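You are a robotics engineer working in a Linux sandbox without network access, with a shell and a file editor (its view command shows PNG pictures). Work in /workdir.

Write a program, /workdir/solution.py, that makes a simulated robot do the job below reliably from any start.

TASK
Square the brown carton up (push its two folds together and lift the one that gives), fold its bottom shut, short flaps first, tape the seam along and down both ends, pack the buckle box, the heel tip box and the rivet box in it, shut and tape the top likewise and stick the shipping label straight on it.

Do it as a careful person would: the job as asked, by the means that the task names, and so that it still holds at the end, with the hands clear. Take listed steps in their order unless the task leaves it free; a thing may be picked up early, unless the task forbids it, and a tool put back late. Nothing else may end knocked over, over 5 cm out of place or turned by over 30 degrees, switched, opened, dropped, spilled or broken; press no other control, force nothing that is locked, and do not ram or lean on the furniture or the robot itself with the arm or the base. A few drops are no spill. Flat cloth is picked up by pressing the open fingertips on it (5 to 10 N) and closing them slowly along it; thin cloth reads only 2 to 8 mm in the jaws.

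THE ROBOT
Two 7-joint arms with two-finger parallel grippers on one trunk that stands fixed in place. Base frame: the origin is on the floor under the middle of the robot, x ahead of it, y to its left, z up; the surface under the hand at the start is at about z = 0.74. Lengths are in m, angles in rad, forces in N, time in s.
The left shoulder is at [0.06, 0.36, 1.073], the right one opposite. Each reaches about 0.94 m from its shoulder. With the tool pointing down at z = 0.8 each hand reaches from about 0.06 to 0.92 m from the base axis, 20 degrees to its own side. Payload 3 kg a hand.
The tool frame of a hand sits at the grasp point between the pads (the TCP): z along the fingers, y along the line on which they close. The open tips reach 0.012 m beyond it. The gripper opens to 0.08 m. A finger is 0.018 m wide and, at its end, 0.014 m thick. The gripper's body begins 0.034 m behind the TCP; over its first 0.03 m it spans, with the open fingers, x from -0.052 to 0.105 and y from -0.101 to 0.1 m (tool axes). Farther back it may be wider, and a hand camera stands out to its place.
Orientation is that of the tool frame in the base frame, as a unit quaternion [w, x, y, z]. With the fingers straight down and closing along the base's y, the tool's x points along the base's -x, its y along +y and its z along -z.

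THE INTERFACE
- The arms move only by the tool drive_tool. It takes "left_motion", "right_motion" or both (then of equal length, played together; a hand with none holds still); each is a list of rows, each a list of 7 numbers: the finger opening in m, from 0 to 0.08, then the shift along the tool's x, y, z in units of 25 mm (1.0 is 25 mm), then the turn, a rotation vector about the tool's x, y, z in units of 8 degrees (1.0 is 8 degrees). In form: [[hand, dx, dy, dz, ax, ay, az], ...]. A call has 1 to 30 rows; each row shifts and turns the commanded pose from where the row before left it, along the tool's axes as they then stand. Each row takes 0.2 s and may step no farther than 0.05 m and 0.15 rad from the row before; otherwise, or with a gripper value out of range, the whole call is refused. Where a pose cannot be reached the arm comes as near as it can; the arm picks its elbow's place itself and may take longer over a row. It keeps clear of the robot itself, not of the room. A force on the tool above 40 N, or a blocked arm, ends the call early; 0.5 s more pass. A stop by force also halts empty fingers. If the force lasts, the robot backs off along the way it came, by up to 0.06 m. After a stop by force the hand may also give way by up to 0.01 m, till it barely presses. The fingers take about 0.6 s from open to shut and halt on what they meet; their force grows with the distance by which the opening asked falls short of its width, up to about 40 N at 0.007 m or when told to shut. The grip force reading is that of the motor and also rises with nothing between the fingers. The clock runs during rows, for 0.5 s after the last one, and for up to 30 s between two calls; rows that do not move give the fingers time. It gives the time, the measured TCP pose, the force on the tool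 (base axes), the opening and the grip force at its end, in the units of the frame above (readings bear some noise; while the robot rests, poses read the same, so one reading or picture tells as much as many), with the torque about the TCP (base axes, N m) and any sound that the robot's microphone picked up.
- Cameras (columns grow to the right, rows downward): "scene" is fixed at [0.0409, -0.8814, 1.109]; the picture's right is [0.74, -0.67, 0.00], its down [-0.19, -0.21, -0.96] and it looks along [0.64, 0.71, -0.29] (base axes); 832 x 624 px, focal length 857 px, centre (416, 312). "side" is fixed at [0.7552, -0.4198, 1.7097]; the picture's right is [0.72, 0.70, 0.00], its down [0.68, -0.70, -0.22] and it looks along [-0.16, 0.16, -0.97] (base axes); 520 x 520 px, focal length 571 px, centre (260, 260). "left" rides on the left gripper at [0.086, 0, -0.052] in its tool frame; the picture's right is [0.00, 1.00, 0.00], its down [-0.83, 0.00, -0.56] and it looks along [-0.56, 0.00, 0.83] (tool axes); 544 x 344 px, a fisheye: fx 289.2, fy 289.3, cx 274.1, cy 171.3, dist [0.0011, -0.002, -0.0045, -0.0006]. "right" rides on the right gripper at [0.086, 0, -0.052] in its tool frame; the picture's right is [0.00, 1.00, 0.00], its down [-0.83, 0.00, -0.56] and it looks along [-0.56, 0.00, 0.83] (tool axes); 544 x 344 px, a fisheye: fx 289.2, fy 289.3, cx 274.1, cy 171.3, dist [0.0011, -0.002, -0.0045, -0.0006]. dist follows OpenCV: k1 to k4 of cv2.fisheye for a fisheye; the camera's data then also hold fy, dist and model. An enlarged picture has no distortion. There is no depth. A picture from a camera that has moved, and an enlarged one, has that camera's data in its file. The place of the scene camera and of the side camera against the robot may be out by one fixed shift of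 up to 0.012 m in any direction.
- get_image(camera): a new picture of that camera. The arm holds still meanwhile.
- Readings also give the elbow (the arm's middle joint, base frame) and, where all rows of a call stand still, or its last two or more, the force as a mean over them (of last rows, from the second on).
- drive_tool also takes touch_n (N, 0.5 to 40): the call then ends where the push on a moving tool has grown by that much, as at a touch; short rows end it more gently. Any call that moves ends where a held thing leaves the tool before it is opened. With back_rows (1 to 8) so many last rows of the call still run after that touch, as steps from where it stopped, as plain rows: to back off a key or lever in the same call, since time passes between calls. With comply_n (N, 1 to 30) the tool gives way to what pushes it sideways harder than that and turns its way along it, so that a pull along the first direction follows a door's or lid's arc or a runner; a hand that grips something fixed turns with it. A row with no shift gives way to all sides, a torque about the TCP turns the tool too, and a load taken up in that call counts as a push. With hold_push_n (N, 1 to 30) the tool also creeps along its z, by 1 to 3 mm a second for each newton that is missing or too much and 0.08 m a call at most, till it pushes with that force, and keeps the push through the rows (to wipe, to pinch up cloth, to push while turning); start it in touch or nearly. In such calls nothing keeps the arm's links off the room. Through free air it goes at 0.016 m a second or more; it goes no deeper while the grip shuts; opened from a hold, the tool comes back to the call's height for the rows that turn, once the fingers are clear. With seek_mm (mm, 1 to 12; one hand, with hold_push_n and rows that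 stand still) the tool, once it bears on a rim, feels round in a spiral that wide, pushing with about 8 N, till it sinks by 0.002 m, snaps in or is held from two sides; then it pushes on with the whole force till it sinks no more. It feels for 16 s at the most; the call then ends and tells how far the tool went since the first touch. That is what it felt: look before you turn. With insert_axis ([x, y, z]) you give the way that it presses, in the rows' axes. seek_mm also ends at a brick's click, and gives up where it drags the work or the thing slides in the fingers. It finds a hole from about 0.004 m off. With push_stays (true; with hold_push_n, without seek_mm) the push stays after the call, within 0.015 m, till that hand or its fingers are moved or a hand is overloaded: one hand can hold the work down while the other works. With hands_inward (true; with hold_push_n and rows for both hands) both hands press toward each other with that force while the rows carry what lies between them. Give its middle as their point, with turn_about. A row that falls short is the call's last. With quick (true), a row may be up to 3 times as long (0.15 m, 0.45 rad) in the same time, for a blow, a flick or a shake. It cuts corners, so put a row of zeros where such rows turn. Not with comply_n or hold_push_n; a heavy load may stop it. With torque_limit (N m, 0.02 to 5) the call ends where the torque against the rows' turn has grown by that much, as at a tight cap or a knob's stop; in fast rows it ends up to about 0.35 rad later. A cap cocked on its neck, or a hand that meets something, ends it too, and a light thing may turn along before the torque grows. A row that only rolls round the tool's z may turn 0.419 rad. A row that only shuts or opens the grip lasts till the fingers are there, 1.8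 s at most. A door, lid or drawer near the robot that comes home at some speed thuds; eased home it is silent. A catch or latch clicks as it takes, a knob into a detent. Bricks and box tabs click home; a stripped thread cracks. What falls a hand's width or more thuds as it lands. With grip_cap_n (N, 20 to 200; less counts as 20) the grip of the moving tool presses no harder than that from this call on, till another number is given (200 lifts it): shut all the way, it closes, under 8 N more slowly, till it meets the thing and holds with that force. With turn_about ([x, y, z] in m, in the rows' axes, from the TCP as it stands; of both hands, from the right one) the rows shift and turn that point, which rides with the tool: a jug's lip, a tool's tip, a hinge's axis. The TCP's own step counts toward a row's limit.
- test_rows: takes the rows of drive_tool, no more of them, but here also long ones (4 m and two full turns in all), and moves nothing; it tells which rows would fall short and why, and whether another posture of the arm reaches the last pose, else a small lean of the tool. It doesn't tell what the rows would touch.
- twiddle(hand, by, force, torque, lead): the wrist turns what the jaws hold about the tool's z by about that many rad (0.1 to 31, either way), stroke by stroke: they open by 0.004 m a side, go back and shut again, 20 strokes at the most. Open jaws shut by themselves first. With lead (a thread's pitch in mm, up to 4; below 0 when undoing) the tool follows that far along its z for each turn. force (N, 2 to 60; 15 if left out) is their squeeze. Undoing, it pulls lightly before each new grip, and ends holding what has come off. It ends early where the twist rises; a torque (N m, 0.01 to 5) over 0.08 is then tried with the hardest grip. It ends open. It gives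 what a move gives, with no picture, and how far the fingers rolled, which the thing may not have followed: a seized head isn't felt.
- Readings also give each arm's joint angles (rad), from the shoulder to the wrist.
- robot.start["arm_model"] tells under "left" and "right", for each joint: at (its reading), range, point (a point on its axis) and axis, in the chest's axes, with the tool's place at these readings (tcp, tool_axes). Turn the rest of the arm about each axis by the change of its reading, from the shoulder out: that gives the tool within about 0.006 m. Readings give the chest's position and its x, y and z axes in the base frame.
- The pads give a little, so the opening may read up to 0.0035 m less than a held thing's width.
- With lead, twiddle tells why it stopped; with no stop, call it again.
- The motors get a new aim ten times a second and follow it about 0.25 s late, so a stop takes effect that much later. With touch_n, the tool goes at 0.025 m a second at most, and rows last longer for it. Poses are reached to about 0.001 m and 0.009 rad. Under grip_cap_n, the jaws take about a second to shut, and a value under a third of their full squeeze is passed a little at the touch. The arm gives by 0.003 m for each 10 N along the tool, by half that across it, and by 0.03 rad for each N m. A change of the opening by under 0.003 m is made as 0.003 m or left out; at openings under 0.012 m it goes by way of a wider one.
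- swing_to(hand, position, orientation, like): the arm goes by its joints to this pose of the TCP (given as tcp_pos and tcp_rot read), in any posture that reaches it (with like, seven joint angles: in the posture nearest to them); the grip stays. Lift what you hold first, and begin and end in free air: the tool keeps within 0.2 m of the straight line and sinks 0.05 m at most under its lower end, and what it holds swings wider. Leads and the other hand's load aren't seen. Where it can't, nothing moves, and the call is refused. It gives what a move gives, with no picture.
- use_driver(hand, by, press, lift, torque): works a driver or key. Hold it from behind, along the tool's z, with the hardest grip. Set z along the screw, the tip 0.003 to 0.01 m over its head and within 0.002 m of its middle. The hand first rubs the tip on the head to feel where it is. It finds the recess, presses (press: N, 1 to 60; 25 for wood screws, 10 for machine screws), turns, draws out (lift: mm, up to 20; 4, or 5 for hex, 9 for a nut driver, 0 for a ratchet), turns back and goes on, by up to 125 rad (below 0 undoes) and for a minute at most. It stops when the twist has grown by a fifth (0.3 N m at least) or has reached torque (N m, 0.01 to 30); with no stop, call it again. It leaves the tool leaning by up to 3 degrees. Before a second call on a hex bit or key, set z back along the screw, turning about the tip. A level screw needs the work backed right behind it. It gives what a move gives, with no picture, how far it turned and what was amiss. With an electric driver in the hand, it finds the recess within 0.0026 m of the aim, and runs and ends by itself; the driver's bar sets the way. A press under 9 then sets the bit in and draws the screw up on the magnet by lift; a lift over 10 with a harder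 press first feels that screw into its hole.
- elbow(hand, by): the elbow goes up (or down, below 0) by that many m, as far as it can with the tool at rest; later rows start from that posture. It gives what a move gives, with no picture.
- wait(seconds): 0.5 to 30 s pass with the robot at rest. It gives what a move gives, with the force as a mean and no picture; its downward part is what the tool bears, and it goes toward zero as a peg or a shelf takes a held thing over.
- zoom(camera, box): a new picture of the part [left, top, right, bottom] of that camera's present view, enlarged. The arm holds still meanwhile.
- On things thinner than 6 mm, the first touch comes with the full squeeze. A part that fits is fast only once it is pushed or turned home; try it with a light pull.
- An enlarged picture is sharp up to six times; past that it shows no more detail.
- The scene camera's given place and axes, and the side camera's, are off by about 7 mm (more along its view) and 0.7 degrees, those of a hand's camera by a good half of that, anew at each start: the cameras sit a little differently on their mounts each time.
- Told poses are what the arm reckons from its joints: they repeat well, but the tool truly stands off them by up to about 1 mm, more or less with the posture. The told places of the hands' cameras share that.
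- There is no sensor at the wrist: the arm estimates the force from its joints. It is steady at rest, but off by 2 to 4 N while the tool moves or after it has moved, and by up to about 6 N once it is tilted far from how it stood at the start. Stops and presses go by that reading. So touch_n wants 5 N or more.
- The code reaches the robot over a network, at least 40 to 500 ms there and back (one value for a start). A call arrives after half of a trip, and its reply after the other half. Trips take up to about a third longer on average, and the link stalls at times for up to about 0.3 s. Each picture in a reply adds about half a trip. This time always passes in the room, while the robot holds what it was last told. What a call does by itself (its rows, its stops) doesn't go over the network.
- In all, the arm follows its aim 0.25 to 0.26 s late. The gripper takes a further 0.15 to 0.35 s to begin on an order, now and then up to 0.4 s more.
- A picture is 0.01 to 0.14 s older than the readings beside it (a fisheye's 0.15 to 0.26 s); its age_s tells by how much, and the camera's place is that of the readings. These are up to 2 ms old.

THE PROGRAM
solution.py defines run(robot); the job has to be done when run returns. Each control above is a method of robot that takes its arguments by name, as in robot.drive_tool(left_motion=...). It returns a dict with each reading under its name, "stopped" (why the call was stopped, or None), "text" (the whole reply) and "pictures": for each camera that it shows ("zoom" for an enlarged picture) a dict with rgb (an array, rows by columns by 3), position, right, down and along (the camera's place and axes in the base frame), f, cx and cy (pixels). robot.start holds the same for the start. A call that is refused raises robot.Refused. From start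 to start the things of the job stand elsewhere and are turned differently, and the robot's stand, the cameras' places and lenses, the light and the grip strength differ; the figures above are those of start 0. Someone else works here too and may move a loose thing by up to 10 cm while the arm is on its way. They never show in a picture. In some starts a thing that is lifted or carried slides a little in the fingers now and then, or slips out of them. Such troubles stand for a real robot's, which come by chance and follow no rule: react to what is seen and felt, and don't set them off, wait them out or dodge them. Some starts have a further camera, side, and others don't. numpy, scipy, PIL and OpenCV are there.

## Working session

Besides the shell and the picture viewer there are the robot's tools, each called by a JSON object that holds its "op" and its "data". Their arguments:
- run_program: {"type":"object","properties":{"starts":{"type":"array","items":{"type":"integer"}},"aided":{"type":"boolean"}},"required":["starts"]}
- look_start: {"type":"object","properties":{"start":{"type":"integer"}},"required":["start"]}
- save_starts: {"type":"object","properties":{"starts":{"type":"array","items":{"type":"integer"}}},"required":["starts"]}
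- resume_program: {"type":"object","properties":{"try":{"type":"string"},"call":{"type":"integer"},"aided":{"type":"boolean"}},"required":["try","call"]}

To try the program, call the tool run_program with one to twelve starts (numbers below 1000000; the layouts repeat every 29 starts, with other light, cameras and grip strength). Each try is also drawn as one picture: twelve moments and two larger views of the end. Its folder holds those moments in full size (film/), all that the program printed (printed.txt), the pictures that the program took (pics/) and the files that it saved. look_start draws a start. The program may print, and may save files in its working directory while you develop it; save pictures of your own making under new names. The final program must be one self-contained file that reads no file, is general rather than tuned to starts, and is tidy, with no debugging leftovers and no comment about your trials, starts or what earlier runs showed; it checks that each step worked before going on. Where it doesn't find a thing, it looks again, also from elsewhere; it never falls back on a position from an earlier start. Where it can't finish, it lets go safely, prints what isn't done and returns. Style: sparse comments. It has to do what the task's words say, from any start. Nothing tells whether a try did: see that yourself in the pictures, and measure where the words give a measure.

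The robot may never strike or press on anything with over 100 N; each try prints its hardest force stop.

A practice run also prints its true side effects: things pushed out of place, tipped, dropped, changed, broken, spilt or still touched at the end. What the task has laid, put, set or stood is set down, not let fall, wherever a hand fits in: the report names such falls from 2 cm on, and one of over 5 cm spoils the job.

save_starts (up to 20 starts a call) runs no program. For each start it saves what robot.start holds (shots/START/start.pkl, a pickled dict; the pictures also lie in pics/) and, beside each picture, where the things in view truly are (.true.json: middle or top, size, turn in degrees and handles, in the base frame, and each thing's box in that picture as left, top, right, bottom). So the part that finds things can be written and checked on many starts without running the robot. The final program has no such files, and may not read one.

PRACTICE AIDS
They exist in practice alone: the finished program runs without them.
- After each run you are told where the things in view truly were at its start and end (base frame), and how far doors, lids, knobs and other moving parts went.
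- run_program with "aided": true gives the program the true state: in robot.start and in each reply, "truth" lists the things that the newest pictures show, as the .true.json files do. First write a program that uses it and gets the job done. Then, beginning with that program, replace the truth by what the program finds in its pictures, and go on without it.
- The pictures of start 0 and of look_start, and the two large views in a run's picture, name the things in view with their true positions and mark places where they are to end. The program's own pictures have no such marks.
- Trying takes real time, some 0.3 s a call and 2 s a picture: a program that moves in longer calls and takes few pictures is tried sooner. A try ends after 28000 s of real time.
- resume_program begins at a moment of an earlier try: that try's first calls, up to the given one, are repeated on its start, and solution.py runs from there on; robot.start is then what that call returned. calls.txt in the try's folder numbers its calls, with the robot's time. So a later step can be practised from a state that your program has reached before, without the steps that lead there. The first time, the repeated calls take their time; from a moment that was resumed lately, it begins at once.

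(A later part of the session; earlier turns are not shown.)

```bash
cd /workdir && cat src/d_tape.py src/d_poses.py src/e_job.py
```

```text
# ---------------------------------------------------------------- one pass of tape

class Taping:
    """The right hand takes the tape gun over the carton, from the far end to the near one, while the left holds it."""

    def __init__(self, arms, box):
        self.arms, self.box = arms, box
        self.along, self.across = box.along, box.across
        self.lever = ROLLER - GRIP

    def axes(self, tilt):
        nose = self.along * cos(tilt) - Z * sin(tilt)
        return np.column_stack([nose, np.cross(nose, self.across), -self.across])

    def give(self, tilt, normal):
        """How far the roller gives way for each newton, as wrist and jaws yield most across the handle."""
        lever = unit(self.axes(tilt) @ self.lever)
        return 0.00185 * normal - 0.0015 * lever * (lever @ normal)

    def on(self, point, tilt, normal=Z, force=0.0, step=0.005):
        """The gun with its handle tilted up from the seam and its roller pushed on a point."""
        axes = self.axes(tilt)
        roller = point + normal * ROLLER_RADIUS - self.give(tilt, normal) * force
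        return Pose(roller - axes @ self.lever, axes @ DOWN, None, step, DOWN @ self.lever)

    def go(self, *way):
        self.arms.one('right', *way)

    def roller(self):
        p, R = self.arms.pose('right')
        return p + R @ DOWN @ self.lever

    def feel(self, point, tilt, normal, least=3):
        """Feels for a face with the roller, by force and torque or the jaws' give, and returns where it is."""
        arms = self.arms

        def load():
            return np.concatenate([arms.force('right'), arms.torque('right') / 0.06])

        self.go(self.on(point + normal * 0.006, tilt, normal, step=0.003), *STILL)
        free, width = load(), arms.width('right')
        newton = np.concatenate([normal, np.cross(self.roller() - arms.pose('right')[0], normal) / 0.06])
        for depth in np.arange(-0.002, 0.022, 0.0015):
            self.go(self.on(point - normal * depth, tilt, normal, step=0.003), *STILL)
            push = (load() - free) @ newton / (newton @ newton)
            if push > least or arms.width('right') > width + 0.0004:
                return point - normal * (depth - max(push, least) * self.give(tilt, normal) @ normal)
        raise Trouble('the roller did not meet the carton')

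    def straighten(self):
        """Hangs the gun nose down and pushes it against the carton's side, which undoes any droop in the jaws."""
        side = self.box.point(0.075, TABLE - GUN_LEVEL - SHORT - BOARD, 0.03)
        way = ((0.11, 0.04, 0.03), (0.1, 0, 0.03), (0.01, 0, 0.015), (-0.003, 0, 0.004), (-0.003, 0, 0.004),
               (0.01, 0, 0.01))
        self.go(Pose(at(self.arms.aim['right'].p, 0.96), step=0.02),
                *(self.on(side - self.across * gap + Z * up, 92, self.along, step=step) for gap, up, step in way))

    def far_end(self):
        """Rolls the tape up the far end and comes down on the seam. Returns where that corner was felt."""
        along = self.along
        far = self.box.point(LONG + BOARD, 0, TOP)
        clear = far + along * 0.008 - Z * TAB
        self.go(self.on(far + along * 0.012 - self.across * 0.113 - Z * 0.02, 92, along, step=0.02),
                self.on(clear + along * 0.008, 92, along, step=0.02), self.on(clear, 92, along, step=0.004), *STILL)
        sag = clear + along * ROLLER_RADIUS - self.roller()
        far = self.feel(far + sag - Z * TAB, 92, along) + Z * TAB
        first = far - along * 0.005
        self.go(self.on(far - Z * TAB, 92, along, 5.8, 0.002), self.on(far, 92, along, 5.8),
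                self.on(far + Z * 0.003, 92, unit(along + Z)), self.on(first + Z * 0.012, 84))
        self.lever = self.lever + X * (self.feel(first + Z * 0.003, 84, Z, 5)[2] - far[2])
        self.go(self.on(first, 84, Z, 9, 0.002), self.on(far - along * 0.065, 100, Z, 8))
        if self.arms.force('right') @ along > 8 or self.arms.width('right') > 0.025:
            raise Trouble('the roller is caught')
        return far

    def near_end(self, near):
        """Rolls the tape down the near end with the handle almost level, where the jaws bear the push best."""
        out = -self.along
        first = near - Z * 0.006
        self.go(self.on(near, 42, Z, 6.5), self.on(near, 42, unit(Z + out), 1), self.on(near + out * 0.003, 42, out),
                self.on(first + out * 0.008, 8, out, step=0.012))
        first = self.feel(first, 8, out)
        end = at(first, near[2] - TAB)
        self.go(self.on(first, 8, out, 7, 0.002), self.on(end + Z * 0.003, 8, out, 10, 0.004))
        return end

    def cut(self, end):
        self.go(self.on(end, 45, -self.along, 2, 0.012))
        for force in np.arange(4, 11, 1.5):
            self.go(self.on(end, 58, -self.along, force, 0.004), Pose())
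            if self.arms.heard('snap'):
                return

    def run(self):
        arms, along, across = self.arms, self.along, self.across
        self.straighten()
        far = self.far_end()
        near = far - along * 2 * (LONG + BOARD)
        arms.one('left', arms.shifted('left', Z * 0.03, step=0.01), arms.shifted('left', Z * 0.08 + across * 0.2))
        self.go(self.on(near + along * 0.09, 75, Z, 8), self.on(near + along * 0.022, 42, Z, 6.5))
        press = Pose(self.box.point(0.01, 0.045, TOP + 0.01), tool(-Z * cos(20) - across * sin(20), -along), 0.0)
        arms.one('left', press._replace(p=press.p + Z * 0.05 + across * 0.12), Pose(press.p + Z * 0.018),
                 press._replace(step=0.004))
        arms.bear(20, left=-Z)
        end = self.near_end(near)
        self.cut(end)
        self.go(self.on(end - along * 0.022, 58, -along, step=0.008),
                self.on(end - along * 0.022 + Z * 0.015 - across * 0.15, 58, -along, step=0.02))
        arms.one('left', arms.shifted('left', Z * 0.03, step=0.01), arms.shifted('left', Z * 0.11 + across * 0.12))
        self.go(self.on(far - along * 0.16 + Z * 0.02 - across * 0.25, 62, step=0.025))


# ---------------------------------------------------------------- hand poses at the carton

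class Carton:
    """Where the standing carton is: its middle, the directions along and across it, and its flaps' angles."""

    def __init__(self, values, level):
        self.middle = at(values, level)
        self.yaw = values[2]
        self.along, self.across = heading(self.yaw), heading(self.yaw + 90)
        self.long_flaps, self.short_flaps = values[4::2], values[5::2]

    def point(self, along=0.0, across=0.0, up=0.0):
        return self.middle + self.along * along + self.across * across + Z * up

    def hinge(self, kind, out):
        return self.middle + out * ((SHORT if kind == 'long' else LONG) + BOARD / 2) + Z * HINGE[kind]


def edge_on(point, out, lean, w, camera=1, step=0.048):
    """Both fingertips' edges at a point of a face that looks outward; the camera outward, or inward."""
    R = tool(-Z * cos(lean) - out * sin(lean), out * camera)
    return Pose(point - R @ vec(-0.009 * camera, 0, TIP), R, w, step)


def flap_axes(out, angle):
    return Z * cos(angle) - out * sin(angle), out * cos(angle) + Z * sin(angle)


def on_short_flap(box, out, angle, gap=0.0):
    """Shut fingers bearing on the outer face of a short flap that is folded in by an angle."""
    flap, face = flap_axes(out, angle)
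    lean = np.interp(angle, [100, 150], [45, 30])
    fingers = -Z * cos(lean) - out * sin(lean)
    R = tool(fingers, box.across)
    side = R[:, 1] * np.sign(R[:, 1] @ out)
    bulge = max(-(fingers * TIP + side * 0.014) @ face, -(fingers * TIP - side * 0.014) @ face,
                -(side * 0.026 - fingers * 0.022) @ face)
    radius = np.interp(angle, [60, 100], [0.055, 0.04])
    return Pose(box.hinge('short', out) + flap * radius + face * (0.002 + bulge + gap) + box.across * 0.025, R, 0.0)


def on_long_flap(box, out, angle, gap=0.0):
    flap, face = flap_axes(out, angle)
    pose = edge_on(box.hinge('long', out) + flap * 0.062 + face * (0.002 + gap), out, 45, 0.04)
    return pose._replace(p=pose.p + face * 0.018 * max(0, -pose.R[:, 0] @ face))


def on_both_long_flaps(box, angle, press=0.0):
    """A fingertip on each long flap, near the robot's end of the seam."""
    opening = np.clip(2 * (SHORT + BOARD / 2 - 0.06 * sin(angle)), 0, 0.08)
    return Pose(box.point(-0.06, 0, HINGE['long'] + 0.06 * cos(angle) + 0.002 + TIP - press), tool(-Z, -box.along), opening)


def carried(hold, point, to, turn, step=0.03):
    """The pose that takes a point held from a pose to another place, turned."""
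    return Pose(to + turn @ (hold.p - point), turn @ hold.R, None, step, hold.R.T @ (point - hold.p))


def on_long_wall(hand, point, yaw, roll, gap, step=0.048):
    """A level hand with both fingertips on a long wall, across from a point within the carton."""
    across = heading(yaw + 90)
    out = across * SIDE[hand]
    return Pose(point + out * (SHORT + BOARD + TIP + gap), rot(across, roll) @ tool(-out, Z), 0.04, step)


def gun_grip(place):
    return Pose(at(place, GUN_LEVEL) + rot(Z, place[2]) @ GRIP, rot(Z, place[2]) @ DOWN, 0.06)


def label_grip(tip, ahead, pitch, w=None, step=0.048):
    R = tool(ahead * cos(pitch) - Z * sin(pitch), np.cross(Z, ahead))
    return Pose(tip - R[:, 2] * TIP, R, w, step)


# ---------------------------------------------------------------- the job

class Job:
    def __init__(self, robot):
        self.robot = robot
        self.arms = Arms(robot)
        self.eyes = {hand: Eye() for hand in SIDE}
        self.level, self.lower, self.flaps = ON_FLAPS, 0, (0, 0)
        self.has_gun = False
        self.lifted_from = {}

    # ---- looking

    def view(self, hand, held=()):
        picture = self.robot.get_image(camera=hand)['pictures'][hand]
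        return View(picture, self.eyes[hand], self.arms.width(hand), held)

    def look(self, **poses):
        with suppress(Short):
            self.arms.move(**{hand: [pose._replace(w=0.08), Pose(), Pose()] for hand, pose in poses.items()})
        self.arms.realign(poses, 0.0025, 0.02)
        return [self.view(hand) for hand in poses]

    def look_from_sides(self, target, azimuth=70, distance=0.35, pitch=50, hands=SIDE):
        """Views of a place from the left and the right. The arms are brought to their usual postures meanwhile."""
        self.rise(max(0.96, target[2] + 0.16), *hands)
        views = self.look(**{h: kept_aside(h, view_of(h, target, distance, -SIDE[h] * azimuth, pitch), target[1])
                             for h in hands})
        for hand in hands:
            if self.arms.is_wound_up(hand):
                self.rise(1.18, hand)
                self.arms.swing(hand, self.parked(hand, height=1.18))
            self.arms.raise_elbow(hand)
            self.arms.realign([hand], 0.0025, 0.02)
        return views

    def rise(self, height, *hands):
        low = [h for h in hands or SIDE if self.arms.aim[h].p[2] < height - 0.01]
        if low:
            with suppress(Short):
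                self.arms.move(**{h: Pose(at(self.arms.aim[h].p, height)) for h in low})

    def parked(self, hand, aside=0.33, height=1.08):
        return Pose(vec(0.47, max(self.place[1], -0.25) + aside * SIDE[hand], height), rot(Z, -45 * SIDE[hand]) @ DOWN)

    def survey(self):
        """Finds the table's edge and the things on it."""
        places = {'left': 0.1, 'right': -0.42}
        views = self.look(**{h: view_pose(vec(0.38, y, 1.2), 0, 70) for h, y in places.items()})
        self.edge = self.table_edge(views)
        for ahead, aside in ((0.07, 0), (0.11, 0.08), (0.03, -0.08)):
            views += self.look(**{h: view_pose(vec(self.edge + ahead, y + aside, 1.2), 0, 58) for h, y in places.items()})
            middle = vec(self.edge + 0.2, -0.25, 0)
            guess = search(views, flat, tan, middle, 0.24, range(-180, 0, 10), 0.02)
            lying = calibrate(views, flat, brown, guess)
            tray = locate(views[::2], slab(TRAY, TABLE), tray_colour, middle + 0.35 * Y, 0.24, range(0, 180, 10))
            feeder = locate(views[::2], slab(FEEDER, TABLE), slate, tray.values + 0.17 * X, 0.22, range(-45, 45, 10))
            tape_gun = locate(views[1::2], gun, red, middle - 0.35 * Y, 0.24, range(-180, 180, 10))
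            if min(lying.match, tray.match, feeder.match, tape_gun.match) > 0.35:
                break
        else:
            raise Trouble('not all things of the job were found')
        self.place, self.tray, self.feeder, self.gun = lying.values, tray.values, feeder.values, tape_gun.values
        self.fixtures = np.vstack([rim(self.tray, np.array(TRAY) / 2), rim(self.feeder, (0.075, 0.06), (-0.015, 0))])

    @staticmethod
    def table_edge(views):
        xs = np.arange(0.2, 0.6, 0.002)
        found = []
        for view in views:
            for y in view.place()[0][1] + np.arange(-0.2, 0.2, 0.01):
                uv = view.pixels(np.column_stack([xs, xs * 0 + y, xs * 0 + TABLE]))
                lit = (sample(view.light, uv) > -0.45) & view.shows(uv)
                lit = np.convolve(lit, np.ones(5), 'same') > 4.5
                if lit.any():
                    found.append(xs[np.argmax(lit) - 2])
        return np.median(found)

    def spot(self, deep, wide, overhang=0.0, least=0.525):
        """The place best reached by both arms that has this much free room to the front and to the sides."""
        place = vec(max(0.525, least, self.edge + deep - overhang), -0.17, 0)
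        while room(self.fixtures, place, (deep, wide)) < 0:
            place[1] -= 0.005
        return place

    def level_reach(self):
        """How far ahead the carton must be for the level left hand to get behind it clear of the right shoulder."""
        return 0.405 + np.sqrt(max(0.205 ** 2 - (self.spot(0.13, 0.125)[1] - SHOULDER['right'][1]) ** 2, 0))

    def taping_spot(self):
        """Far enough from the right shoulder, or turned enough, for the gun to go down the near end."""
        place = vec(max(np.clip(self.edge + 0.25, 0.567, 0.58), self.edge + 0.115), -0.17, 11)
        while room(self.fixtures, place, (0.2, 0.095)) < 0:
            place += vec(0, -0.005, -0.4 * (place[2] > 0))
        return place

    # ---- taking and leaving things

    def find(self, name, hand, near, shape, colour, yaws):
        """Seeks a loose thing with one hand's camera, from several sides if need be."""
        self.rise(0.98, hand)
        for azimuth, distance, reach in ((0, 0.33, 0.16), (-40, 0.38, 0.22), (40, 0.38, 0.22), (0, 0.48, 0.36)):
            azimuth += bearing(at(near, 0) - SHOULDER[hand]) / 2
            views = self.look(**{hand: view_of(hand, at(near, TABLE + 0.03), distance, azimuth, 62)})
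            found = locate(views, shape, colour, near, reach, yaws)
            if found.match > 0.55 and (name not in BOXES or shows_box(views[0], name, shape(found.values)[0], found.values)):
                return found.values
        raise Trouble(f'the {name} was not found')

    def pick(self, name, hand, near, shape, colour, yaws, grip_of, force, width):
        """Looks at a thing from just above till it is seen to lie there, then grips it and lifts it a little."""
        arms = self.arms
        place = self.find(name, hand, near, shape, colour, yaws)
        for _ in range(6):
            grip = grip_of(place)
            found = fit(self.look(**{hand: grip._replace(p=grip.p + Z * 0.13)}), shape, colour, place, (0.02, 0.02, 10), WIDE)
            if found.match < 0.55:
                place = self.find(name, hand, place, shape, colour, yaws)
                continue
            place, grip = found.values, grip_of(found.values)
            arms.one(hand, grip._replace(p=grip.p + Z * 0.03))
            if not arms.one(hand, grip._replace(step=0.005), touch_n=9) and abs(arms.pinch(hand, force) - width) < 0.005:
                self.lifted_from.setdefault(name, place)
                with suppress(Slipped):
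                    arms.one(hand, Pose(grip.p + Z * 0.03, step=0.008))
                    return place
            arms.one(hand, Pose(w=0.08))
            self.rise(0.9, hand)
        raise Trouble(f'the {name} could not be gripped')

    def take_gun(self):
        self.gun = self.pick('tape gun', 'right', self.gun, gun, red, range(-180, 180, 10), gun_grip, 200, 0.022)
        self.has_gun = True

    def put_gun(self, place, height):
        arms = self.arms
        grip = gun_grip(place)._replace(w=None)
        arms.one('right', grip._replace(p=grip.p + Z * height, step=0.03), Pose(grip.p + Z * 0.02, step=0.025))
        arms.one('right', grip._replace(step=0.004), touch_n=12)
        arms.one('right', Pose(w=0.06))
        self.gun, self.has_gun = place, False
        self.rise(0.98, 'right')


    def return_gun(self):
        """Sees to it that the gun lies where it was first taken from."""
        home = self.lifted_from.get('tape gun')
        for _ in range(0 if home is None else 4):
            self.gun = self.find('tape gun', 'right', self.gun, gun, red, range(-180, 180, 10))
            if span(self.gun, home) < 0.025 and abs(wrap(self.gun[2] - home[2])) < 15:
                return
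            self.attempt(self.take_gun)
            self.let_go()
        if home is not None:
            raise Trouble('the tape gun is not back in its place')

    def attempt(self, step, *arguments):
        """Runs a step whose outcome is looked at next; if it goes wrong, the hands let go first."""
        try:
            step(*arguments)
        except Trouble as trouble:
            print('Trying again:', trouble)
            self.let_go()

    def let_go(self):
        """Sets down whatever is held, opens the fingers and lifts the hands clear."""
        arms = self.arms
        if self.has_gun and arms.width('right') < 0.01:
            self.gun, self.has_gun = at(arms.aim['right'].p, self.gun[2]), False
        if self.has_gun:
            arms.one('right', arms.shifted('right', Z * 0.1, step=0.015))
        free = ['left'] if self.has_gun else SIDE
        arms.move(**{hand: Pose(w=min(arms.width(hand) + 0.02, 0.08)) for hand in free})
        with suppress(Short):
            arms.move(**{hand: arms.shifted(hand, arms.aim[hand].R[:, 2] * -0.03, step=0.01) for hand in free})
        self.rise(1.05, *free)
        if self.has_gun:
            arms.one('left', self.parked('left'))
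            self.put_gun(self.lifted_from['tape gun'], 0.2)
```

```bash
cd /workdir && cat src/g_shut.py src/h_pack.py
```

```text
    # ---- folding

    def fit_carton(self, views):
        """Fits the standing carton, first as it should be, then anywhere near and with its flaps at other stages."""
        shape = standing(self.level, self.lower)
        spread = (0.05, 0.05, 20, 2, 10, 10, 10, 10)
        fits = [fit(views, shape, brown, vec(*self.place, 90, *self.flaps * 2), spread, WIDE)]
        for flaps in (self.flaps, (0, 0), (0, 65), (40, 85), (90, 90)):
            if max(f.match for f in fits) > 0.75:
                break
            guess = search(views, shape, brown, vec(*self.place, 90, *flaps * 2), 0.14, np.arange(-45, 135, 10), 0.02)
            fits.append(fit(views, shape, brown, guess, spread, WIDE))
        return max(fits, key=lambda f: f.match)

    def find_carton(self, hands=SIDE):
        for azimuth, distance in ((70, 0.36), (35, 0.42), (100, 0.4)):
            self.views = self.look_from_sides(at(self.place, self.level + 0.02), azimuth, distance, hands=hands)
            found = self.fit_carton(self.views)
            if found.match > 0.6:
                self.place = found.values[:3]
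                return Carton(found.values, self.level)
        raise Trouble('the carton was not found')

    def turn_carton(self, box, goal):
        """Slides the carton to a place and turns it on the way, by one of its long flaps."""
        arms = self.arms
        out, angle = -box.across, box.long_flaps[0]
        hold = Pose(box.hinge('long', out) + Z * 0.053 - out * 0.03 * sin(angle), tool(-Z, -box.along), 0.03 + 0.05 * abs(sin(angle)))
        arms.move(left=self.parked('left'), right=hold._replace(p=hold.p + Z * 0.09))
        arms.one('right', hold._replace(step=0.02))
        if arms.pinch('right', 200) < 0.001:
            raise Trouble('the flap was missed')
        start = at(box.middle, box.yaw)
        between = np.linspace(start, goal, 3 + int(abs(goal[2] - box.yaw) / 12))[1:-1]
        way = [start, *(cleared(self.fixtures, place, (LONG, SHORT), 0.02) for place in between), goal]
        arms.one('right', *(carried(hold, box.middle, at(place, self.level + 0.002), rot(Z, place[2] - box.yaw), 0.007)
                            for place in way))
        arms.one('right', Pose(w=0.03))
        self.place = goal

    def fold_short_flaps(self, box):
        """Both hands fold the short flaps well past level, so that they spring back less."""
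        arms = self.arms
        outs = {hand: box.along * side for hand, side in SIDE.items()}

        def way(hand, angles):
            return [on_short_flap(box, outs[hand], angle) for angle in angles]

        def near(hand):
            pose = on_short_flap(box, outs[hand], 0, 0.04)
            return [pose._replace(p=pose.p + Z * 0.08), on_short_flap(box, outs[hand], 0, 0.015)]

        arms.both(near)
        arms.both(lambda hand: way(hand, steps(-10, 115, 4.3)))
        self.flaps = (0, 65)
        arms.wait(8)
        arms.both(lambda hand: way(hand, steps(115, 50, 6)))
        arms.both(lambda hand: arms.shifted(hand, Z * 0.08 + outs[hand] * 0.1))

    def fold_long_flaps(self, box):
        """The right hand keeps the short flaps down till the left has the first long flap over them."""
        arms = self.arms
        along, across = box.along, box.across
        hinge = box.hinge('long', across)
        hold = Pose(hinge + Z * 0.055 - along * 0.097, tool(along, Z), 0.03)
        press = Pose(box.point(0, -0.04, HINGE['short'] + 0.011), tool(-Z, -across), 0.08)

        def rolled(angle):
            return carried(hold, hinge, hinge, rot(along, angle), 0.004)

        arms.move(left=[hold._replace(p=hold.p - along * 0.04 + across * 0.05 + Z * 0.12), Pose(hold.p - along * 0.04)],
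                  right=press._replace(p=press.p + Z * 0.13))
        arms.one('right', Pose(press.p + Z * 0.045), press._replace(step=0.006))
        arms.one('left', hold._replace(step=0.01))
        if arms.pinch('left', 40) < 0.001:
            raise Trouble('the flap was missed')
        arms.one('left', rolled(40))
        arms.one('right', Pose(press.p + Z * 0.04, step=0.01), Pose(press.p + Z * 0.13))
        arms.one('left', rolled(68))
        near = on_long_flap(box, -across, 0, 0.04)
        arms.one('right', near._replace(p=near.p + Z * 0.08), on_long_flap(box, -across, 0, 0.015),
                 *(on_long_flap(box, -across, angle) for angle in steps(-10, 90, 3)))
        self.flaps = (40, 85)
        arms.wait(3)
        arms.one('right', *(on_long_flap(box, -across, angle) for angle in steps(90, 40, 5)))
        arms.one('right', arms.shifted('right', Z * 0.1 - across * 0.15))
        arms.one('left', rolled(40), Pose(w=0.025), Pose(), Pose())
        arms.one('left', arms.shifted('left', flap_axes(across, 40)[0] * 0.04 - along * 0.01, step=0.01))
        arms.one('left', arms.shifted('left', Z * 0.1))

    def fold_flaps(self):
        """Does whatever the carton still needs till its long flaps lean over the short ones."""
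        for _ in range(10):
            box = self.find_carton()
            if min(box.long_flaps) > 28:
                return box
            if min(box.short_flaps) > 45:
                step, goal = self.fold_long_flaps, self.taping_spot()
                ready = span(self.place, goal) < 0.008 and abs(box.yaw - goal[2]) < 3
            else:
                step, goal = self.fold_short_flaps, self.spot(0.09, 0.125) + 90 * Z
                ready = span(self.place, goal) < 0.1 and abs(box.yaw - goal[2]) < 8
            if ready:
                self.attempt(step, box)
            else:
                self.attempt(self.turn_carton, box, goal)
        raise Trouble('the flaps would not fold')

    # ---- taping

    def hold_shut(self, box):
        arms = self.arms
        first = on_both_long_flaps(box, 30)
        arms.move(left=first._replace(p=first.p + Z * 0.05), right=self.parked('right'))
        arms.one('left', first._replace(p=first.p + Z * 0.02), *(on_both_long_flaps(box, a) for a in steps(30, 90, 5)),
                 on_both_long_flaps(box, 90, 0.006)._replace(step=0.003))
        arms.bear(12, left=-Z)

    def tape_once(self, box):
        self.hold_shut(box)
        self.take_gun()
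        self.arms.bear(16, left=-Z)
        Taping(self.arms, box).run()
        self.flaps = (90, 90)
        self.put_gun(self.lifted_from['tape gun'], 0.2)

    def is_taped(self, box):
        """Whether tape, told from the card beside it by its tint, runs along the seam and down both ends."""
        near, far = (box.point(end * (LONG + BOARD), 0, TOP) for end in (-1, 1))
        views = self.look(left=view_of('left', near, 0.34, box.yaw - 58, 48), right=view_of('right', far, 0.36, box.yaw + 120, 48))

        def taped(view, point, run):
            def tint(aside):
                patch = [point + box.across * (aside + u) + run * v for u in (-0.003, 0, 0.003) for v in (-0.003, 0, 0.003)]
                return vec(view.mean(view.warm, patch), view.mean(view.sunny, patch))
            return min(np.abs(tint(0.011 * side) - tint(0.045 * side)).sum() for side in (-1, 1)) > 0.04

        seam = [any(taped(view, box.point(u, 0, TOP), box.along) for view in views) for u in np.linspace(-0.09, 0.09, 10)]
        tabs = [np.mean([taped(view, end - Z * down, Z) for down in (0.014, 0.022, 0.03, 0.038)]) > 0.7
                for view, end in zip(views, (near, far))]
        return all(seam + tabs)

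    def tape_shut(self):
        for done in range(4):
            box = self.fold_flaps()
            if min(box.long_flaps) > 72 and self.is_taped(box):
                return
            if done < 3:
                self.attempt(self.tape_once, box)
        raise Trouble('the tape would not stick')

    # ---- packing

    def box_shape(self, size):
        def shape(values):
            on_tray = room(np.array([values[:2]]), self.tray, np.array(TRAY[:2]) / 2) < 0
            return slab(size, TABLE + TRAY[2] * on_tray)(values)
        return shape

    def box_grip(self, hand, size, place):
        """Grips a box across its top, the camera on the side that suits the wrist, leaning clear of the feeder."""
        middle = bearing(at(place, 0) - SHOULDER[hand]) - 20 * SIDE[hand]
        R = rot(Z, middle + wrap(place[2] - middle, 180)) @ DOWN
        p = at(place, self.box_shape(size)(place)[0][:, 2].max() - 0.003)
        if room(rim(self.feeder, (0.075, 0.06), (-0.015, 0)), vec(*place[:2], place[2]), (0.021, 0.102)) < 0.012:
            toward = R[:, 1] * np.sign(R[:, 1] @ (at(self.feeder, 0) - p))
            R, p = rot(np.cross(toward, Z), 7) @ R, at(p, max(p[2], LABEL_LEVEL - 0.035))
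        return Pose(p, R, min(size[1] + 0.03, 0.08))

    def release_pose(self, hand, box, offset):
        """As low in the carton as the hand goes between the flaps, leaning toward the shoulder where reach asks it."""
        for lean in range(0, 31, 3):
            R = rot(box.across, lean * SIDE[hand]) @ tool(-Z, box.across)
            pose = Pose(box.point(offset, 0, HINGE['long'] + FLAP - 0.029 + 0.075 * sin(lean)), R)
            if stretch(hand, pose._replace(p=pose.p + Z * 0.09)) < REACH:
                break
        return pose

    def put_in(self, name, offset):
        arms, size = self.arms, BOXES[name]
        hand, idle = ('left', 'right') if self.place[1] > -0.25 else ('right', 'left')
        self.rise(1.0)
        arms.one(idle, self.parked(idle, 0.4 if idle == 'right' else 0.7))
        self.pick(name, hand, self.tray, self.box_shape(size), box_colour(name), range(0, 180, 10),
                  lambda place: self.box_grip(hand, size, place), 20, size[1])
        arms.one(hand, Pose(at(arms.aim[hand].p, 0.99), step=0.03))
        for _ in range(3):
            low = self.release_pose(hand, Carton(vec(*self.place, 90, 0, 0, 0, 0), self.level), offset)
            arms.one(hand, low._replace(p=low.p + Z * 0.1, step=0.03), Pose())
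            found = self.fit_carton([self.view(hand, [block(Z * size[2] / 2, np.array(size) / 2 + 0.008)])])
            if found.match < 0.6 or span(found.values, self.place) < 0.005:
                break
            self.place = found.values[:3]
        arms.one(hand, low._replace(step=0.015))
        arms.one(hand, Pose(w=arms.width(hand) + 0.008))
        arms.one(hand, Pose(low.p + Z * 0.1))

    def filled(self):
        """The share of the carton's floor that is covered by boxes."""
        box = self.find_carton()
        self.arms.one('left', self.parked('left'))
        view, = self.look(right=view_of('right', box.point(), 0.3, box.yaw - 90, 85))
        floor = [box.point(u, v, -0.01) for u in np.linspace(-0.1, 0.1, 60) for v in np.linspace(-0.07, 0.07, 40)]
        return view.mean(goods(view), floor)

    def pack(self):
        share = self.filled()
        for name, offset in zip(BOXES, (0.0, 0.056, -0.056)):
            enough = share + 0.035
            for _ in range(4):
                self.attempt(self.put_in, name, offset)
                share = self.filled()
                if share > enough:
                    break
            else:
                raise Trouble(f'the {name} could not be packed')

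    # ---- labelling

    def find_label(self):
        shape = slab(LABEL, LABEL_LEVEL)
        near = self.feeder - heading(self.feeder[2]) * 0.038
        self.rise(0.98, 'left')
        for azimuth, distance in ((0, 0.22), (-25, 0.26), (25, 0.26)):
            views = self.look(left=view_of('left', at(near, LABEL_LEVEL), distance, near[2] + azimuth, 50))
            found = locate(views, shape, paper, near, 0.04, near[2] + np.arange(-15, 16, 5), 0.005)
            if found.match > 0.5:
                return found.values
        return None

    def take_label(self, place):
        arms, ahead = self.arms, heading(place[2])
        tip = at(place, LABEL_LEVEL) - ahead * (LABEL[0] / 2 - 0.01)
        arms.one('left', label_grip(tip - ahead * 0.04 + Z * 0.1, ahead, 40, 0.03), label_grip(tip - ahead * 0.04, ahead, 40),
                 label_grip(tip, ahead, 40, step=0.008))
        arms.pinch('left', 20)
        arms.one('left', label_grip(tip - ahead * 0.01 + Z * 0.02, ahead, 40, step=0.005),
                 label_grip(tip - ahead * 0.05 + Z * 0.15, ahead, 40, step=0.015))

    def lay_label(self, box):
        """Sets the label's free end on the left long flap, lowers the rest along it and presses it down."""
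        arms, along = self.arms, box.along
        end = box.point(LABEL[0] / 2, 0.039, TOP)

        def held(angle, up=0.0, step=0.004):
            tip = end + (LABEL[0] - 0.011) * (Z * sin(angle) - along * cos(angle)) + Z * up
            return label_grip(tip, along, np.interp(angle, (10, 46), (52, 40)), step=step)

        arms.one('left', held(46, 0.06, 0.025), held(46, 0.006, 0.01), held(46, -0.001, 0.002), *map(held, steps(46, 10, 3)))
        arms.one('left', Pose(w=0.012))
        arms.one('left', arms.shifted('left', Z * 0.012 - along * 0.025, step=0.004), arms.shifted('left', Z * 0.07 - along * 0.05))
        middle = end - along * LABEL[0] / 2
        R = tool(-Z * cos(15) - box.across * sin(15), box.across)
        for opening in (0.025, 0.06):
            arms.one('left', Pose(middle + Z * 0.04, R, opening), Pose(middle + Z * 0.0125, step=0.006))
            arms.bear(9, left=-Z)
            arms.one('left', Pose(middle + Z * 0.04, step=0.01))

    def stick_label(self):
        self.arms.one('right', self.parked('right'))
        for _ in range(4):
            place = self.find_label()
            if place is None:
                break
            self.attempt(self.move_label, place)
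            box = self.find_carton()
            found = locate(self.views, slab(LABEL, box.point(up=TOP)[2]), bare,
                           box.point(0, 0.039), 0.04, box.yaw + np.arange(-20, 21, 5), 0.005)
            if found.match > 0.6:
                if abs(found.values[2] - box.yaw) > 6:
                    raise Trouble('the label sits askew')
                return
        raise Trouble('the label is neither on the carton nor in its feeder')

    def move_label(self, place):
        self.take_label(place)
        self.lay_label(self.find_carton(['right']))

    # ---- going through it

    def stages(self):
        return [('finding the things', self.survey), ('squaring the carton up', self.square_up),
                ('standing it bottom up', self.stand_up), ('folding the bottom', self.fold_flaps),
                ('taping the bottom', self.tape_shut), ('turning it over', self.turn_over), ('packing', self.pack),
                ('folding the top', self.fold_flaps), ('taping the top', self.tape_shut), ('labelling', self.stick_label),
                ('putting the tape gun back', self.return_gun)]


def run(robot):
    job = Job(robot)
    stages = job.stages()
    try:
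        while stages:
            stages[0][1]()
            stages.pop(0)
    except (Trouble, robot.Refused) as trouble:
        print(f'Stopped: {trouble}. Not done:', ', '.join(name for name, _ in stages))
        for ending in (job.let_go, job.return_gun):
            with suppress(Trouble, robot.Refused):
                ending()
```

```bash
cd /workdir && cat src/f_square.py src/c_things.py
```

```text
    # ---- squaring up

    def find_tube(self, expected):
        """Finds the carton while it lies, flat or opened, with its yaw such that it opens by its right fold."""
        for azimuth, distance, turn in ((55, 0.4, 40), (25, 0.45, 90), (85, 0.42, 90)):
            views = self.look_from_sides(at(self.place, TABLE + 0.03), azimuth, distance, 55)
            fits = []
            for opening in sorted((2, 30, 60, 90), key=lambda angle: abs(angle - expected)):
                guess = search(views, tube, brown, vec(*self.place, opening), 0.14,
                               self.place[2] + np.arange(-turn, turn + 1, 10), 0.02)
                fits.append(fit(views, tube, brown, guess, (0.05, 0.05, 20, 1 if opening == 2 else 20), WIDE))
                if fits[-1].match > 0.8:
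                    break
            best = max(fits, key=lambda f: f.match)
            if best.match > 0.5:
                self.place = best.values[:3].copy()
                if best.values[3] < 12:
                    self.place[2] = max(self.place[2] + vec(0, 180), key=lambda yaw: self.slits(views, yaw))
                self.place[2] = wrap(self.place[2] + 90) - 90
                return best.values[3]
        raise Trouble('the carton was not found')

    def slits(self, views, yaw):
        """How dark it is where the slits between the flat's upper flaps would be at a yaw."""
        across = np.concatenate([np.linspace(0.06, 0.11, 8), -np.linspace(0.06, 0.11, 8)])
        grid = np.array([[[u, v, 0] for u in np.linspace(-0.04, -0.02, 21)] for v in across])
        points = at(self.place, TABLE + 0.0125) + grid @ rot(Z, yaw).T
        lights = [sample(view.light, view.pixels(points)) for view in views]
        return sum(np.median(np.median(light, axis=1) - light.min(1)) for light in lights)

    def drag_flat(self, goal):
        """Slides the flat to a place under the right fingertips, clear of the other things. Circling eases its turn."""
        start = self.place
        turn = np.clip(goal[2] - start[2], -100, 100)
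        goal = vec(*goal[:2], start[2] + turn)
        things = np.vstack([self.fixtures, gun_rim(self.gun)])
        height = TABLE + 0.008 + TIP
        first = rot(Z, -turn / 2) @ DOWN
        way = []
        for k, f in enumerate(np.linspace(0, 1, 13 + int(abs(turn) / 2))[1:]):
            sway = min(0.009, abs(turn) / 2000, (1 - f) * 0.1)
            place = cleared(things, start + (goal - start) * vec(min(1, 2 * f), min(1, 2 * f), f), FLAT, 0.011 + sway)
            way.append(Pose(at(place, height) + heading(60 * k) * sway, rot(Z, turn * f) @ first, step=0.016))
        self.arms.move(left=self.parked('left'), right=Pose(at(start, 0.95), first, 0.08))
        self.arms.one('right', Pose(at(start, height + 0.035)), Pose(at(start, height + 0.01), step=0.008), Pose(at(start, height), step=0.002))
        self.arms.one('right', *way, Pose(way[-1].p + Z * 0.02, step=0.01))
        self.place = goal

    def lay_flat_ready(self, goal):
        """Brings the flat to where both folds can be reached, moving the gun aside if it is in the way."""
        aside = self.gun.copy()
        while room(gun_rim(aside), goal, FLAT + (0.09, -0.01)) < 0:
            aside[1] -= 0.01
        if span(aside, self.gun) > 0:
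            self.take_gun()
            self.put_gun(aside - Y * 0.01, 0.03)
            self.find_tube(0)
        for _ in range(6):
            if span(self.place, goal) < 0.012 and abs(self.place[2] - goal[2]) < 4:
                return
            self.attempt(self.drag_flat, goal)
            self.find_tube(0)
        raise Trouble('the flat carton would not slide into place')

    def calibrate_eyes(self):
        for _ in range(3):
            target = at(self.place, TABLE)
            views = [view for azimuth in (25, 115, 70) for view in self.look_from_sides(target, azimuth, 0.36, 56)]
            found = calibrate(views, flat, brown, self.place)
            if found.match > 0.8:
                self.place = found.values
                return
            self.find_tube(0)
        raise Trouble('the views of the carton do not agree')

    def open_tube(self, start):
        """Pushes the two folds together and lifts the right one; the base slides away from the things on the left."""
        arms, right = self.arms, heading(self.place[2])
        left_fold = at(self.place, TABLE) - right * (LONG + SHORT * cos(start))

        def folds(angle, push, lift=0.0, step=0.005):
            base = left_fold + right * 1.6 * SHORT * (cos(start) - cos(angle))
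            lean = np.clip(angle - 45, 5, 33)
            upper = base + right * 2 * (LONG + SHORT * cos(angle)) + Z * (BOARD + 2 * SHORT * sin(angle) + lift)
            lower = base + Z * (np.interp(angle, (12, 25, 50, 65), (0.0014, 0.0028, 0.003, 0.005)) + 0.018 * sin(lean))
            return {'left': edge_on(lower + right * push, -right, lean, 0.04, 1, step),
                    'right': edge_on(upper - right * push, right, 15, 0.04, -1, step)}

        apart = folds(start, -0.008, -0.002 if start < 12 else 0)
        arms.both(lambda h: [apart[h]._replace(p=apart[h].p + Z * up, step=step)
                             for up, step in ((0.2, 0.048), (0.02, 0.048), (0, 0.006), (0, 0.006))])
        sag = {hand: arms.lag(hand)[2] * Z for hand in SIDE}

        def follow(pairs):
            arms.both(lambda h: [pair[h]._replace(p=pair[h].p + sag[h]) for pair in pairs])

        if start < 12:
            follow([folds(start, push, lift, 0.002) for push, lift in ((-0.004, -0.0015), (0.009, -0.001), (0.012, 0.002), (0.013, 0.01))]
                   + [folds(12, 0.01), folds(20, 0.007)])
            if (arms.force('right') - arms.force('left')) @ right / 2 < 5:
                raise Trouble('the folds were missed')
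        else:
            follow([folds(start, 0.005, 0, 0.002)])
        follow([folds(angle, np.interp(angle, (30, 60), (0.005, 0.003)), np.interp(angle, (65, 80), (0, -0.005)))
                for angle in steps(max(start, 20), max(start, 79) + 1, 10)])
        arms.bear(16, right=-Z)
        self.place[:2] = (left_fold + right * (1.6 * SHORT * (cos(start) - cos(80)) + LONG + 0.002))[:2]
        self.overfold()

    def overfold(self):
        """Leans the opened carton well past square, so that it springs back to square."""
        arms, right = self.arms, heading(self.place[2])
        base = at(self.place, TABLE + BOARD) + right * LONG

        def at_fold(angle, press):
            return edge_on(base + (2 * SHORT - press) * (right * cos(angle) + Z * sin(angle)), right, 15, 0.04, -1, 0.008)

        press = (at_fold(80, 0).p - arms.aim['right'].p)[2]
        arms.move(left=[arms.shifted('left', Z * 0.01 - right * 0.012, step=0.005), arms.shifted('left', Z * 0.2 - right * 0.1)],
                  right=[at_fold(84, press), at_fold(90, press)])
        arms.one('right', *(at_fold(a, np.interp(a, (100, 130), (press, 0.001))) for a in steps(90, 133, 7)))
        arms.wait(8)
        arms.one('right', *(at_fold(a, -0.004) for a in (120, 105, 90, 75)))
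        arms.one('right', arms.shifted('right', Z * 0.05 + right * 0.03))

    def release_folds(self):
        """Lets the carton spring back before the hands rise, or they would carry it along."""
        arms, right = self.arms, heading(self.place[2])
        arms.move(left=arms.shifted('left', Z * 0.002 - right * 0.003), right=arms.shifted('right', right * 0.06 + Z * 0.01, step=0.006))
        arms.one('right', arms.shifted('right', right * 0.03 + Z * 0.1))
        self.let_go()

    def square_up(self):
        goal = self.spot(FLAT[1] + 0.012, FLAT[0] + 0.047, 0.02, self.level_reach() - 0.01) - 90 * Z
        opening = self.find_tube(0)
        calibrated = False
        for _ in range(8):
            if opening > 80:
                return
            if opening < 12:
                self.lay_flat_ready(goal)
                if not calibrated:
                    self.calibrate_eyes()
                    calibrated = True
            elif self.place[1] < goal[1] - 0.04:
                self.attempt(self.push_tube, goal[1] - self.place[1], opening)
                opening = self.find_tube(opening)
                continue
            try:
                self.open_tube(2 if opening < 12 else opening)
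            except Trouble as trouble:
                print('Trying again:', trouble)
                self.release_folds()
            opening = self.find_tube(90)
        raise Trouble('the carton would not open')

    # ---- turning the carton

    def push_tube(self, by, opening):
        arms, right = self.arms, heading(self.place[2])
        wall = at(self.place, TABLE + 2 * SHORT * sin(opening) - 0.015) + right * (LONG + BOARD + SHORT * abs(cos(opening)))
        arms.move(left=self.parked('left'), right=edge_on(wall + right * 0.025 + Z * 0.1, right, 10, 0.06))
        arms.one('right', edge_on(wall + right * 0.025, right, 10, 0.06), edge_on(wall - right * by, right, 10, 0.06, step=0.012))
        arms.one('right', arms.shifted('right', right * 0.02))
        self.place[:2] -= right[:2] * by

    def upend(self, hold, middle, turns, goal):
        """Pinches a flap of the lying carton with the left hand, lifts it, turns it and stands it at a goal."""
        hold = hold._replace(R=rot(Z, -np.clip(bearing(hold.R[:, 2]), 0, 10)) @ hold.R)
        arms, back = self.arms, hold.R[:, 2] * -0.04
        arms.move(left=Pose(hold.p + back + Y * 0.15 + Z * 0.13, tool(-back, Z), 0.04), right=self.parked('right', 0.4))
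        arms.one('left', hold._replace(p=hold.p + back + Z * 0.09), Pose(hold.p + back), hold._replace(step=0.012))
        if arms.pinch('left', 30) < 0.001:
            raise Trouble('the flap was missed')
        high = max(goal[2] + 0.09, 0.93)
        arms.one('left', carried(hold, middle, at(middle, high), np.eye(3), 0.015),
                 *(carried(hold, middle, at(goal, high), turn) for turn in turns),
                 carried(hold, middle, goal + Z * 0.012, turns[-1], 0.02))
        self.place = vec(*goal[:2], 90)
        arms.one('left', carried(hold, middle, goal - Z * 0.002, turns[-1], 0.004), touch_n=8)
        arms.one('left', Pose(w=0.03))

    def lift_tube(self):
        """Lifts the opened carton by the upper flap of its bottom and stands it on the other end."""
        goal = at(self.spot(0.09, 0.125), ON_FLAPS)
        opening = self.find_tube(90)
        if self.place[1] < goal[1] - 0.05:
            self.push_tube(goal[1] - 0.02 - self.place[1], opening)
            opening = self.find_tube(90)
        right, ahead = heading(self.place[2]), heading(self.place[2] + 90)
        middle = at(self.place, TABLE + BOARD + SHORT * sin(opening))
        hold = Pose(middle - ahead * 0.1 + right * SHORT * cos(opening) + Z * (SHORT * sin(opening) + BOARD / 2),
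                    tool(ahead, right), 0.04)
        upright = tool(-Z, Y) @ hold.R.T
        self.upend(hold, middle, [rot(Z, -90) @ upright, upright], goal)

    def stand_up(self):
        for _ in range(4):
            lying = self.place
            self.attempt(self.lift_tube)
            if self.posture(lying=(tube, [*lying, 90]), upright=(standing(ON_FLAPS), [*self.place, 90, 0, 0, 0, 0])) == 'upright':
                return
            self.square_up()
        raise Trouble('the carton could not be stood up')

    def posture(self, **postures):
        """Tells which of several postures, each a shape and its likely values, the carton has come to rest in."""
        for azimuth, distance in ((70, 0.4), (35, 0.44), (100, 0.42)):
            views = self.look_from_sides(at(self.place, TABLE + 0.12), azimuth, distance)
            fits = {}
            for name, (shape, guess) in postures.items():
                guess = search(views, shape, brown, vec(*guess), 0.16, guess[2] + np.arange(-50, 51, 10), 0.02)
                fits[name] = fit(views, shape, brown, guess, (0.05, 0.05, 20, 8, 8, 8, 8, 8)[:len(guess)], WIDE)
            name = max(fits, key=lambda name: fits[name].match)
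            if fits[name].match > 0.6:
                self.place = fits[name].values[:3]
                return name
        raise Trouble('the carton lies in a way that it cannot be taken from')

    def tip_onto_end(self, box):
        """Clamps the carton between both hands and stands it on its far short wall, its open top to the robot."""
        arms = self.arms
        place = self.spot(0.13, 0.1, 0.04, self.level_reach())
        start, goal = box.point(-0.065, 0, 0.02), at(place, ON_END + 0.065) + X * 0.02

        def follow(*clamps):
            arms.both(lambda hand: [on_long_wall(hand, *clamp) for clamp in clamps])

        follow(*((start + Z * up, box.yaw, -45, gap, step) for up, gap, step in
                 ((0.14, 0.06, 0.048), (0.05, 0.025, 0.048), (0, 0.025, 0.048), (0, -0.002, 0.005))))
        arms.bear(9, **{hand: -box.across * side for hand, side in SIDE.items()})
        gap = (arms.aim['left'].p - arms.aim['right'].p) @ box.across / 2 - (SHORT + BOARD + TIP)
        follow((start + Z * 0.02, box.yaw, -45, gap, 0.006),
               *((at(start + (goal - start) * f, 0.96 + 0.02 * f), box.yaw * (1 - f), 90 * f - 45, gap, 0.01)
                 for f in np.linspace(0, 1, 5)),
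               (goal + Z * 0.012, 0, 45, gap, 0.015), (goal, 0, 45, gap, 0.004), (goal, 0, 45, 0.025, 0.006),
               (goal + Z * 0.1, 0, 45, 0.06), *((goal + Z * 0.12, 0, roll, 0.06) for roll in steps(45, -45, 25)))
        self.place = place

    def stand_upright(self):
        middle, ahead = at(self.place, ON_END), heading(self.place[2])
        hold = Pose(middle - ahead * 0.096 + Z * (LONG + BOARD / 2), tool(ahead, np.cross(Z, ahead)), 0.04)
        self.upend(hold, middle, [DOWN @ hold.R.T], at(self.spot(0.13, 0.195, 0.04), ON_BOTTOM))

    def turn_over(self):
        posture = 'bottom_up'
        for _ in range(8):
            if posture == 'bottom_up':
                self.attempt(self.tip_onto_end, self.find_carton())
            else:
                self.attempt(self.stand_upright)
            x, y = self.place[:2]
            posture = self.posture(bottom_up=(standing(ON_FLAPS), [x, y, 0, 90, 90, 90, 90, 90]), on_end=(on_end, [x, y, 0]),
                                   upright=(standing(ON_BOTTOM, 90), [x, y, 90, 90, 0, 0, 0, 0]))
            if posture == 'upright':
                self.level, self.lower, self.flaps = ON_BOTTOM, 90, (0, 0)
                return
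        raise Trouble('the carton could not be turned over')

# ---------------------------------------------------------------- the things

BOARD, INSET = 0.0035, 0.0025
LONG, SHORT, FLAP = 0.105, 0.075, 0.0765
HINGE = {'long': 0.048, 'short': 0.044}
TOP = HINGE['long'] + BOARD / 2
FLAT = np.array([LONG + SHORT, HINGE['long'] + FLAP])
ON_FLAPS, ON_BOTTOM, ON_END = TABLE + 0.1243, TABLE + 0.0503, TABLE + LONG + BOARD
BOXES = {'buckle box': (0.1, 0.052, 0.036), 'heel tip box': (0.11, 0.048, 0.038), 'rivet box': (0.07, 0.045, 0.032)}
TRAY = (0.24, 0.15, 0.008)
LABEL, LABEL_LEVEL = (0.09, 0.06, 0.0004), TABLE + 0.075
FEEDER = (0.118, 0.12, 0.075)
GUN_LEVEL = TABLE + 0.029
HANDLE, HANDLE_HALF = vec(-0.0908, -0.0176, 0), (0.0627, 0.0105, 0.015)
HUB, ROLLER, GRIP = vec(0.033, 0.009, 0.024), vec(0.1405, -0.0505, 0), vec(-0.047, -0.0176, 0)
ROLLER_RADIUS, TAB = 0.012, 0.047


def brown(v):
    return np.minimum(ramp(v.warm, 0.04, 0.17), ramp(v.sunny, 0.06, 0.22))


def tan(v):
    return brown(v) * ramp(v.light, -0.75, -0.55)


def red(v):
    return ramp(v.warm, 0.3, 0.55) * ramp(v.sunny, 0.4, 0.25)


def slate(v):
    return ramp(v.light, -0.45, -0.7) * ramp(np.abs(v.warm) + np.abs(v.sunny), 0.45, 0.3) * ramp(v.warm, 0.16, 0.1)


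def paper(v):
    return ramp(v.light, -0.7, -0.35)


def bare(v):
    return 1 - brown(v)


def paint(name, v):
    if name == 'buckle box':
        return ramp(v.sunny, -0.08, -0.25) * ramp(v.warm, 0.0, -0.1)
    if name == 'heel tip box':
        return ramp(v.warm, -0.1, -0.3) * ramp(v.sunny, 0.0, 0.12)
    return ramp(v.sunny - v.warm, 0.15, 0.4) * ramp(v.warm, -0.1, -0.03)


def tray_colour(v):
    dark_brown = np.minimum(ramp(v.warm, 0.05, 0.17), ramp(v.light, -0.42, -0.6))
    return np.max([dark_brown] + [0.7 * paint(name, v) for name in BOXES], axis=0)


def box_colour(name):
    return lambda v: np.maximum(paint(name, v), 0.7 * ramp(v.light, 0.05, 0.2))


def goods(v):
    return np.max([bare(v) * ramp(v.light, -0.6, -0.4)] + [paint(name, v) for name in BOXES], axis=0)


def carton(opening=90.0, lower=(0, 0, 0, 0), upper=(0, 0, 0, 0)):
    """Walls and flaps about the carton's middle, with its long side along x and its flaps' angles in turn."""
    side = SHORT * heading(opening)
    corners = [-LONG * X - side, LONG * X - side, LONG * X + side, -LONG * X + side]
    solids = []
    for k, kind in enumerate(('long', 'short') * 2):
        a, b = corners[k], corners[(k + 1) % 4]
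        along, half = unit(b - a), np.linalg.norm(b - a) / 2
        out = np.cross(along, Z)
        middle = (a + b + out * BOARD) / 2
        solids.append(block(middle, (half, BOARD / 2, HINGE[kind]), np.column_stack([along, out, Z])))
        for up, angle in ((-Z, lower[k]), (Z, upper[k])):
            flap = up * cos(angle) - out * sin(angle)
            solids.append(block(middle + up * HINGE[kind] + flap * FLAP / 2, (half - INSET, FLAP / 2, BOARD / 2),
                                np.column_stack([along, flap, np.cross(along, flap)])))
    return solids


def tube(values):
    """The carton lying on a long wall: x, y and yaw of its middle, and how far it is opened."""
    x, y, yaw, opening = values
    return placed(carton(opening), vec(x, y, TABLE + BOARD + SHORT * sin(opening)), rot(Z, yaw) @ rot(X, 90))


def flat(values):
    return tube([*values, 2.0])


def standing(level, lower=0):
    """The carton with its middle at a level: x, y, yaw, shear, and the angles of its upper flaps."""
    def shape(values):
        return placed(carton(values[3], [lower] * 4, values[4:]), at(values, level), rot(Z, values[2]))
    return shape


def on_end(values):
    """The carton with its bottom shut, standing on a short wall: x, y and the direction that its bottom faces."""
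    return placed(carton(upper=[90] * 4), at(values, ON_END), rot(Z, values[2]) @ rot(Y, 90))


def slab(size, base):
    def shape(values):
        return [block(vec(*values[:2], base + size[2] / 2), np.array(size) / 2, rot(Z, values[2]))]
    return shape


def gun(values):
    """The tape gun's red handle and hub as it lies on the table."""
    hub = np.array([HUB + 0.0365 * heading(a) for a in range(0, 360, 20)])
    return placed([block(HANDLE, HANDLE_HALF), hub], vec(*values[:2], GUN_LEVEL), rot(Z, values[2]))


def rim(place, half, offset=(0, 0)):
    """Points round a rectangle on the table."""
    line = np.linspace(-1, 1, 15)
    square = [(a, b) for a in line for b in (-1, 1)] + [(b, a) for a in line for b in (-1, 1)]
    return place[:2] + (np.array(square) * half[:2] + offset) @ rot(Z, place[2])[:2, :2].T


def shows_box(view, name, solid, place):
    """Whether the top of a box that was fitted has its colour, round a label that has not."""
    frame, label = (view.mean(paint(name, view), np.insert(rim(place, np.array(BOXES[name]) / 2 - inset), 2, solid[:, 2].max(), 1))
                    for inset in (0.0025, 0.014))
    return frame - label > 0.35


def gun_rim(place):
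    return np.vstack([rim(place, (0.05, 0.05), HUB[:2]), rim(place, HANDLE_HALF, HANDLE[:2]),
                      rim(place, (0.03, 0.015), (0.123, -0.045))])


def cleared(things, place, half, margin):
    """The place nearest to a given one at which a rectangle keeps a margin from things."""
    line = np.arange(-0.05, 0.051, 0.005)
    nudges = sorted((vec(x, y, 0) for x in line for y in line), key=np.linalg.norm)
    return place + max(nudges, key=lambda nudge: min(room(things, place + nudge, half), margin))


def room(points, place, half):
    """The least distance of points from a rectangle; below zero if some lie in it."""
    out = np.abs((points - place[:2]) @ rot(Z, place[2])[:2, :2]) - half
    return np.where(out.min(1) > 0, np.linalg.norm(out, axis=1), out.max(1)).min()
```

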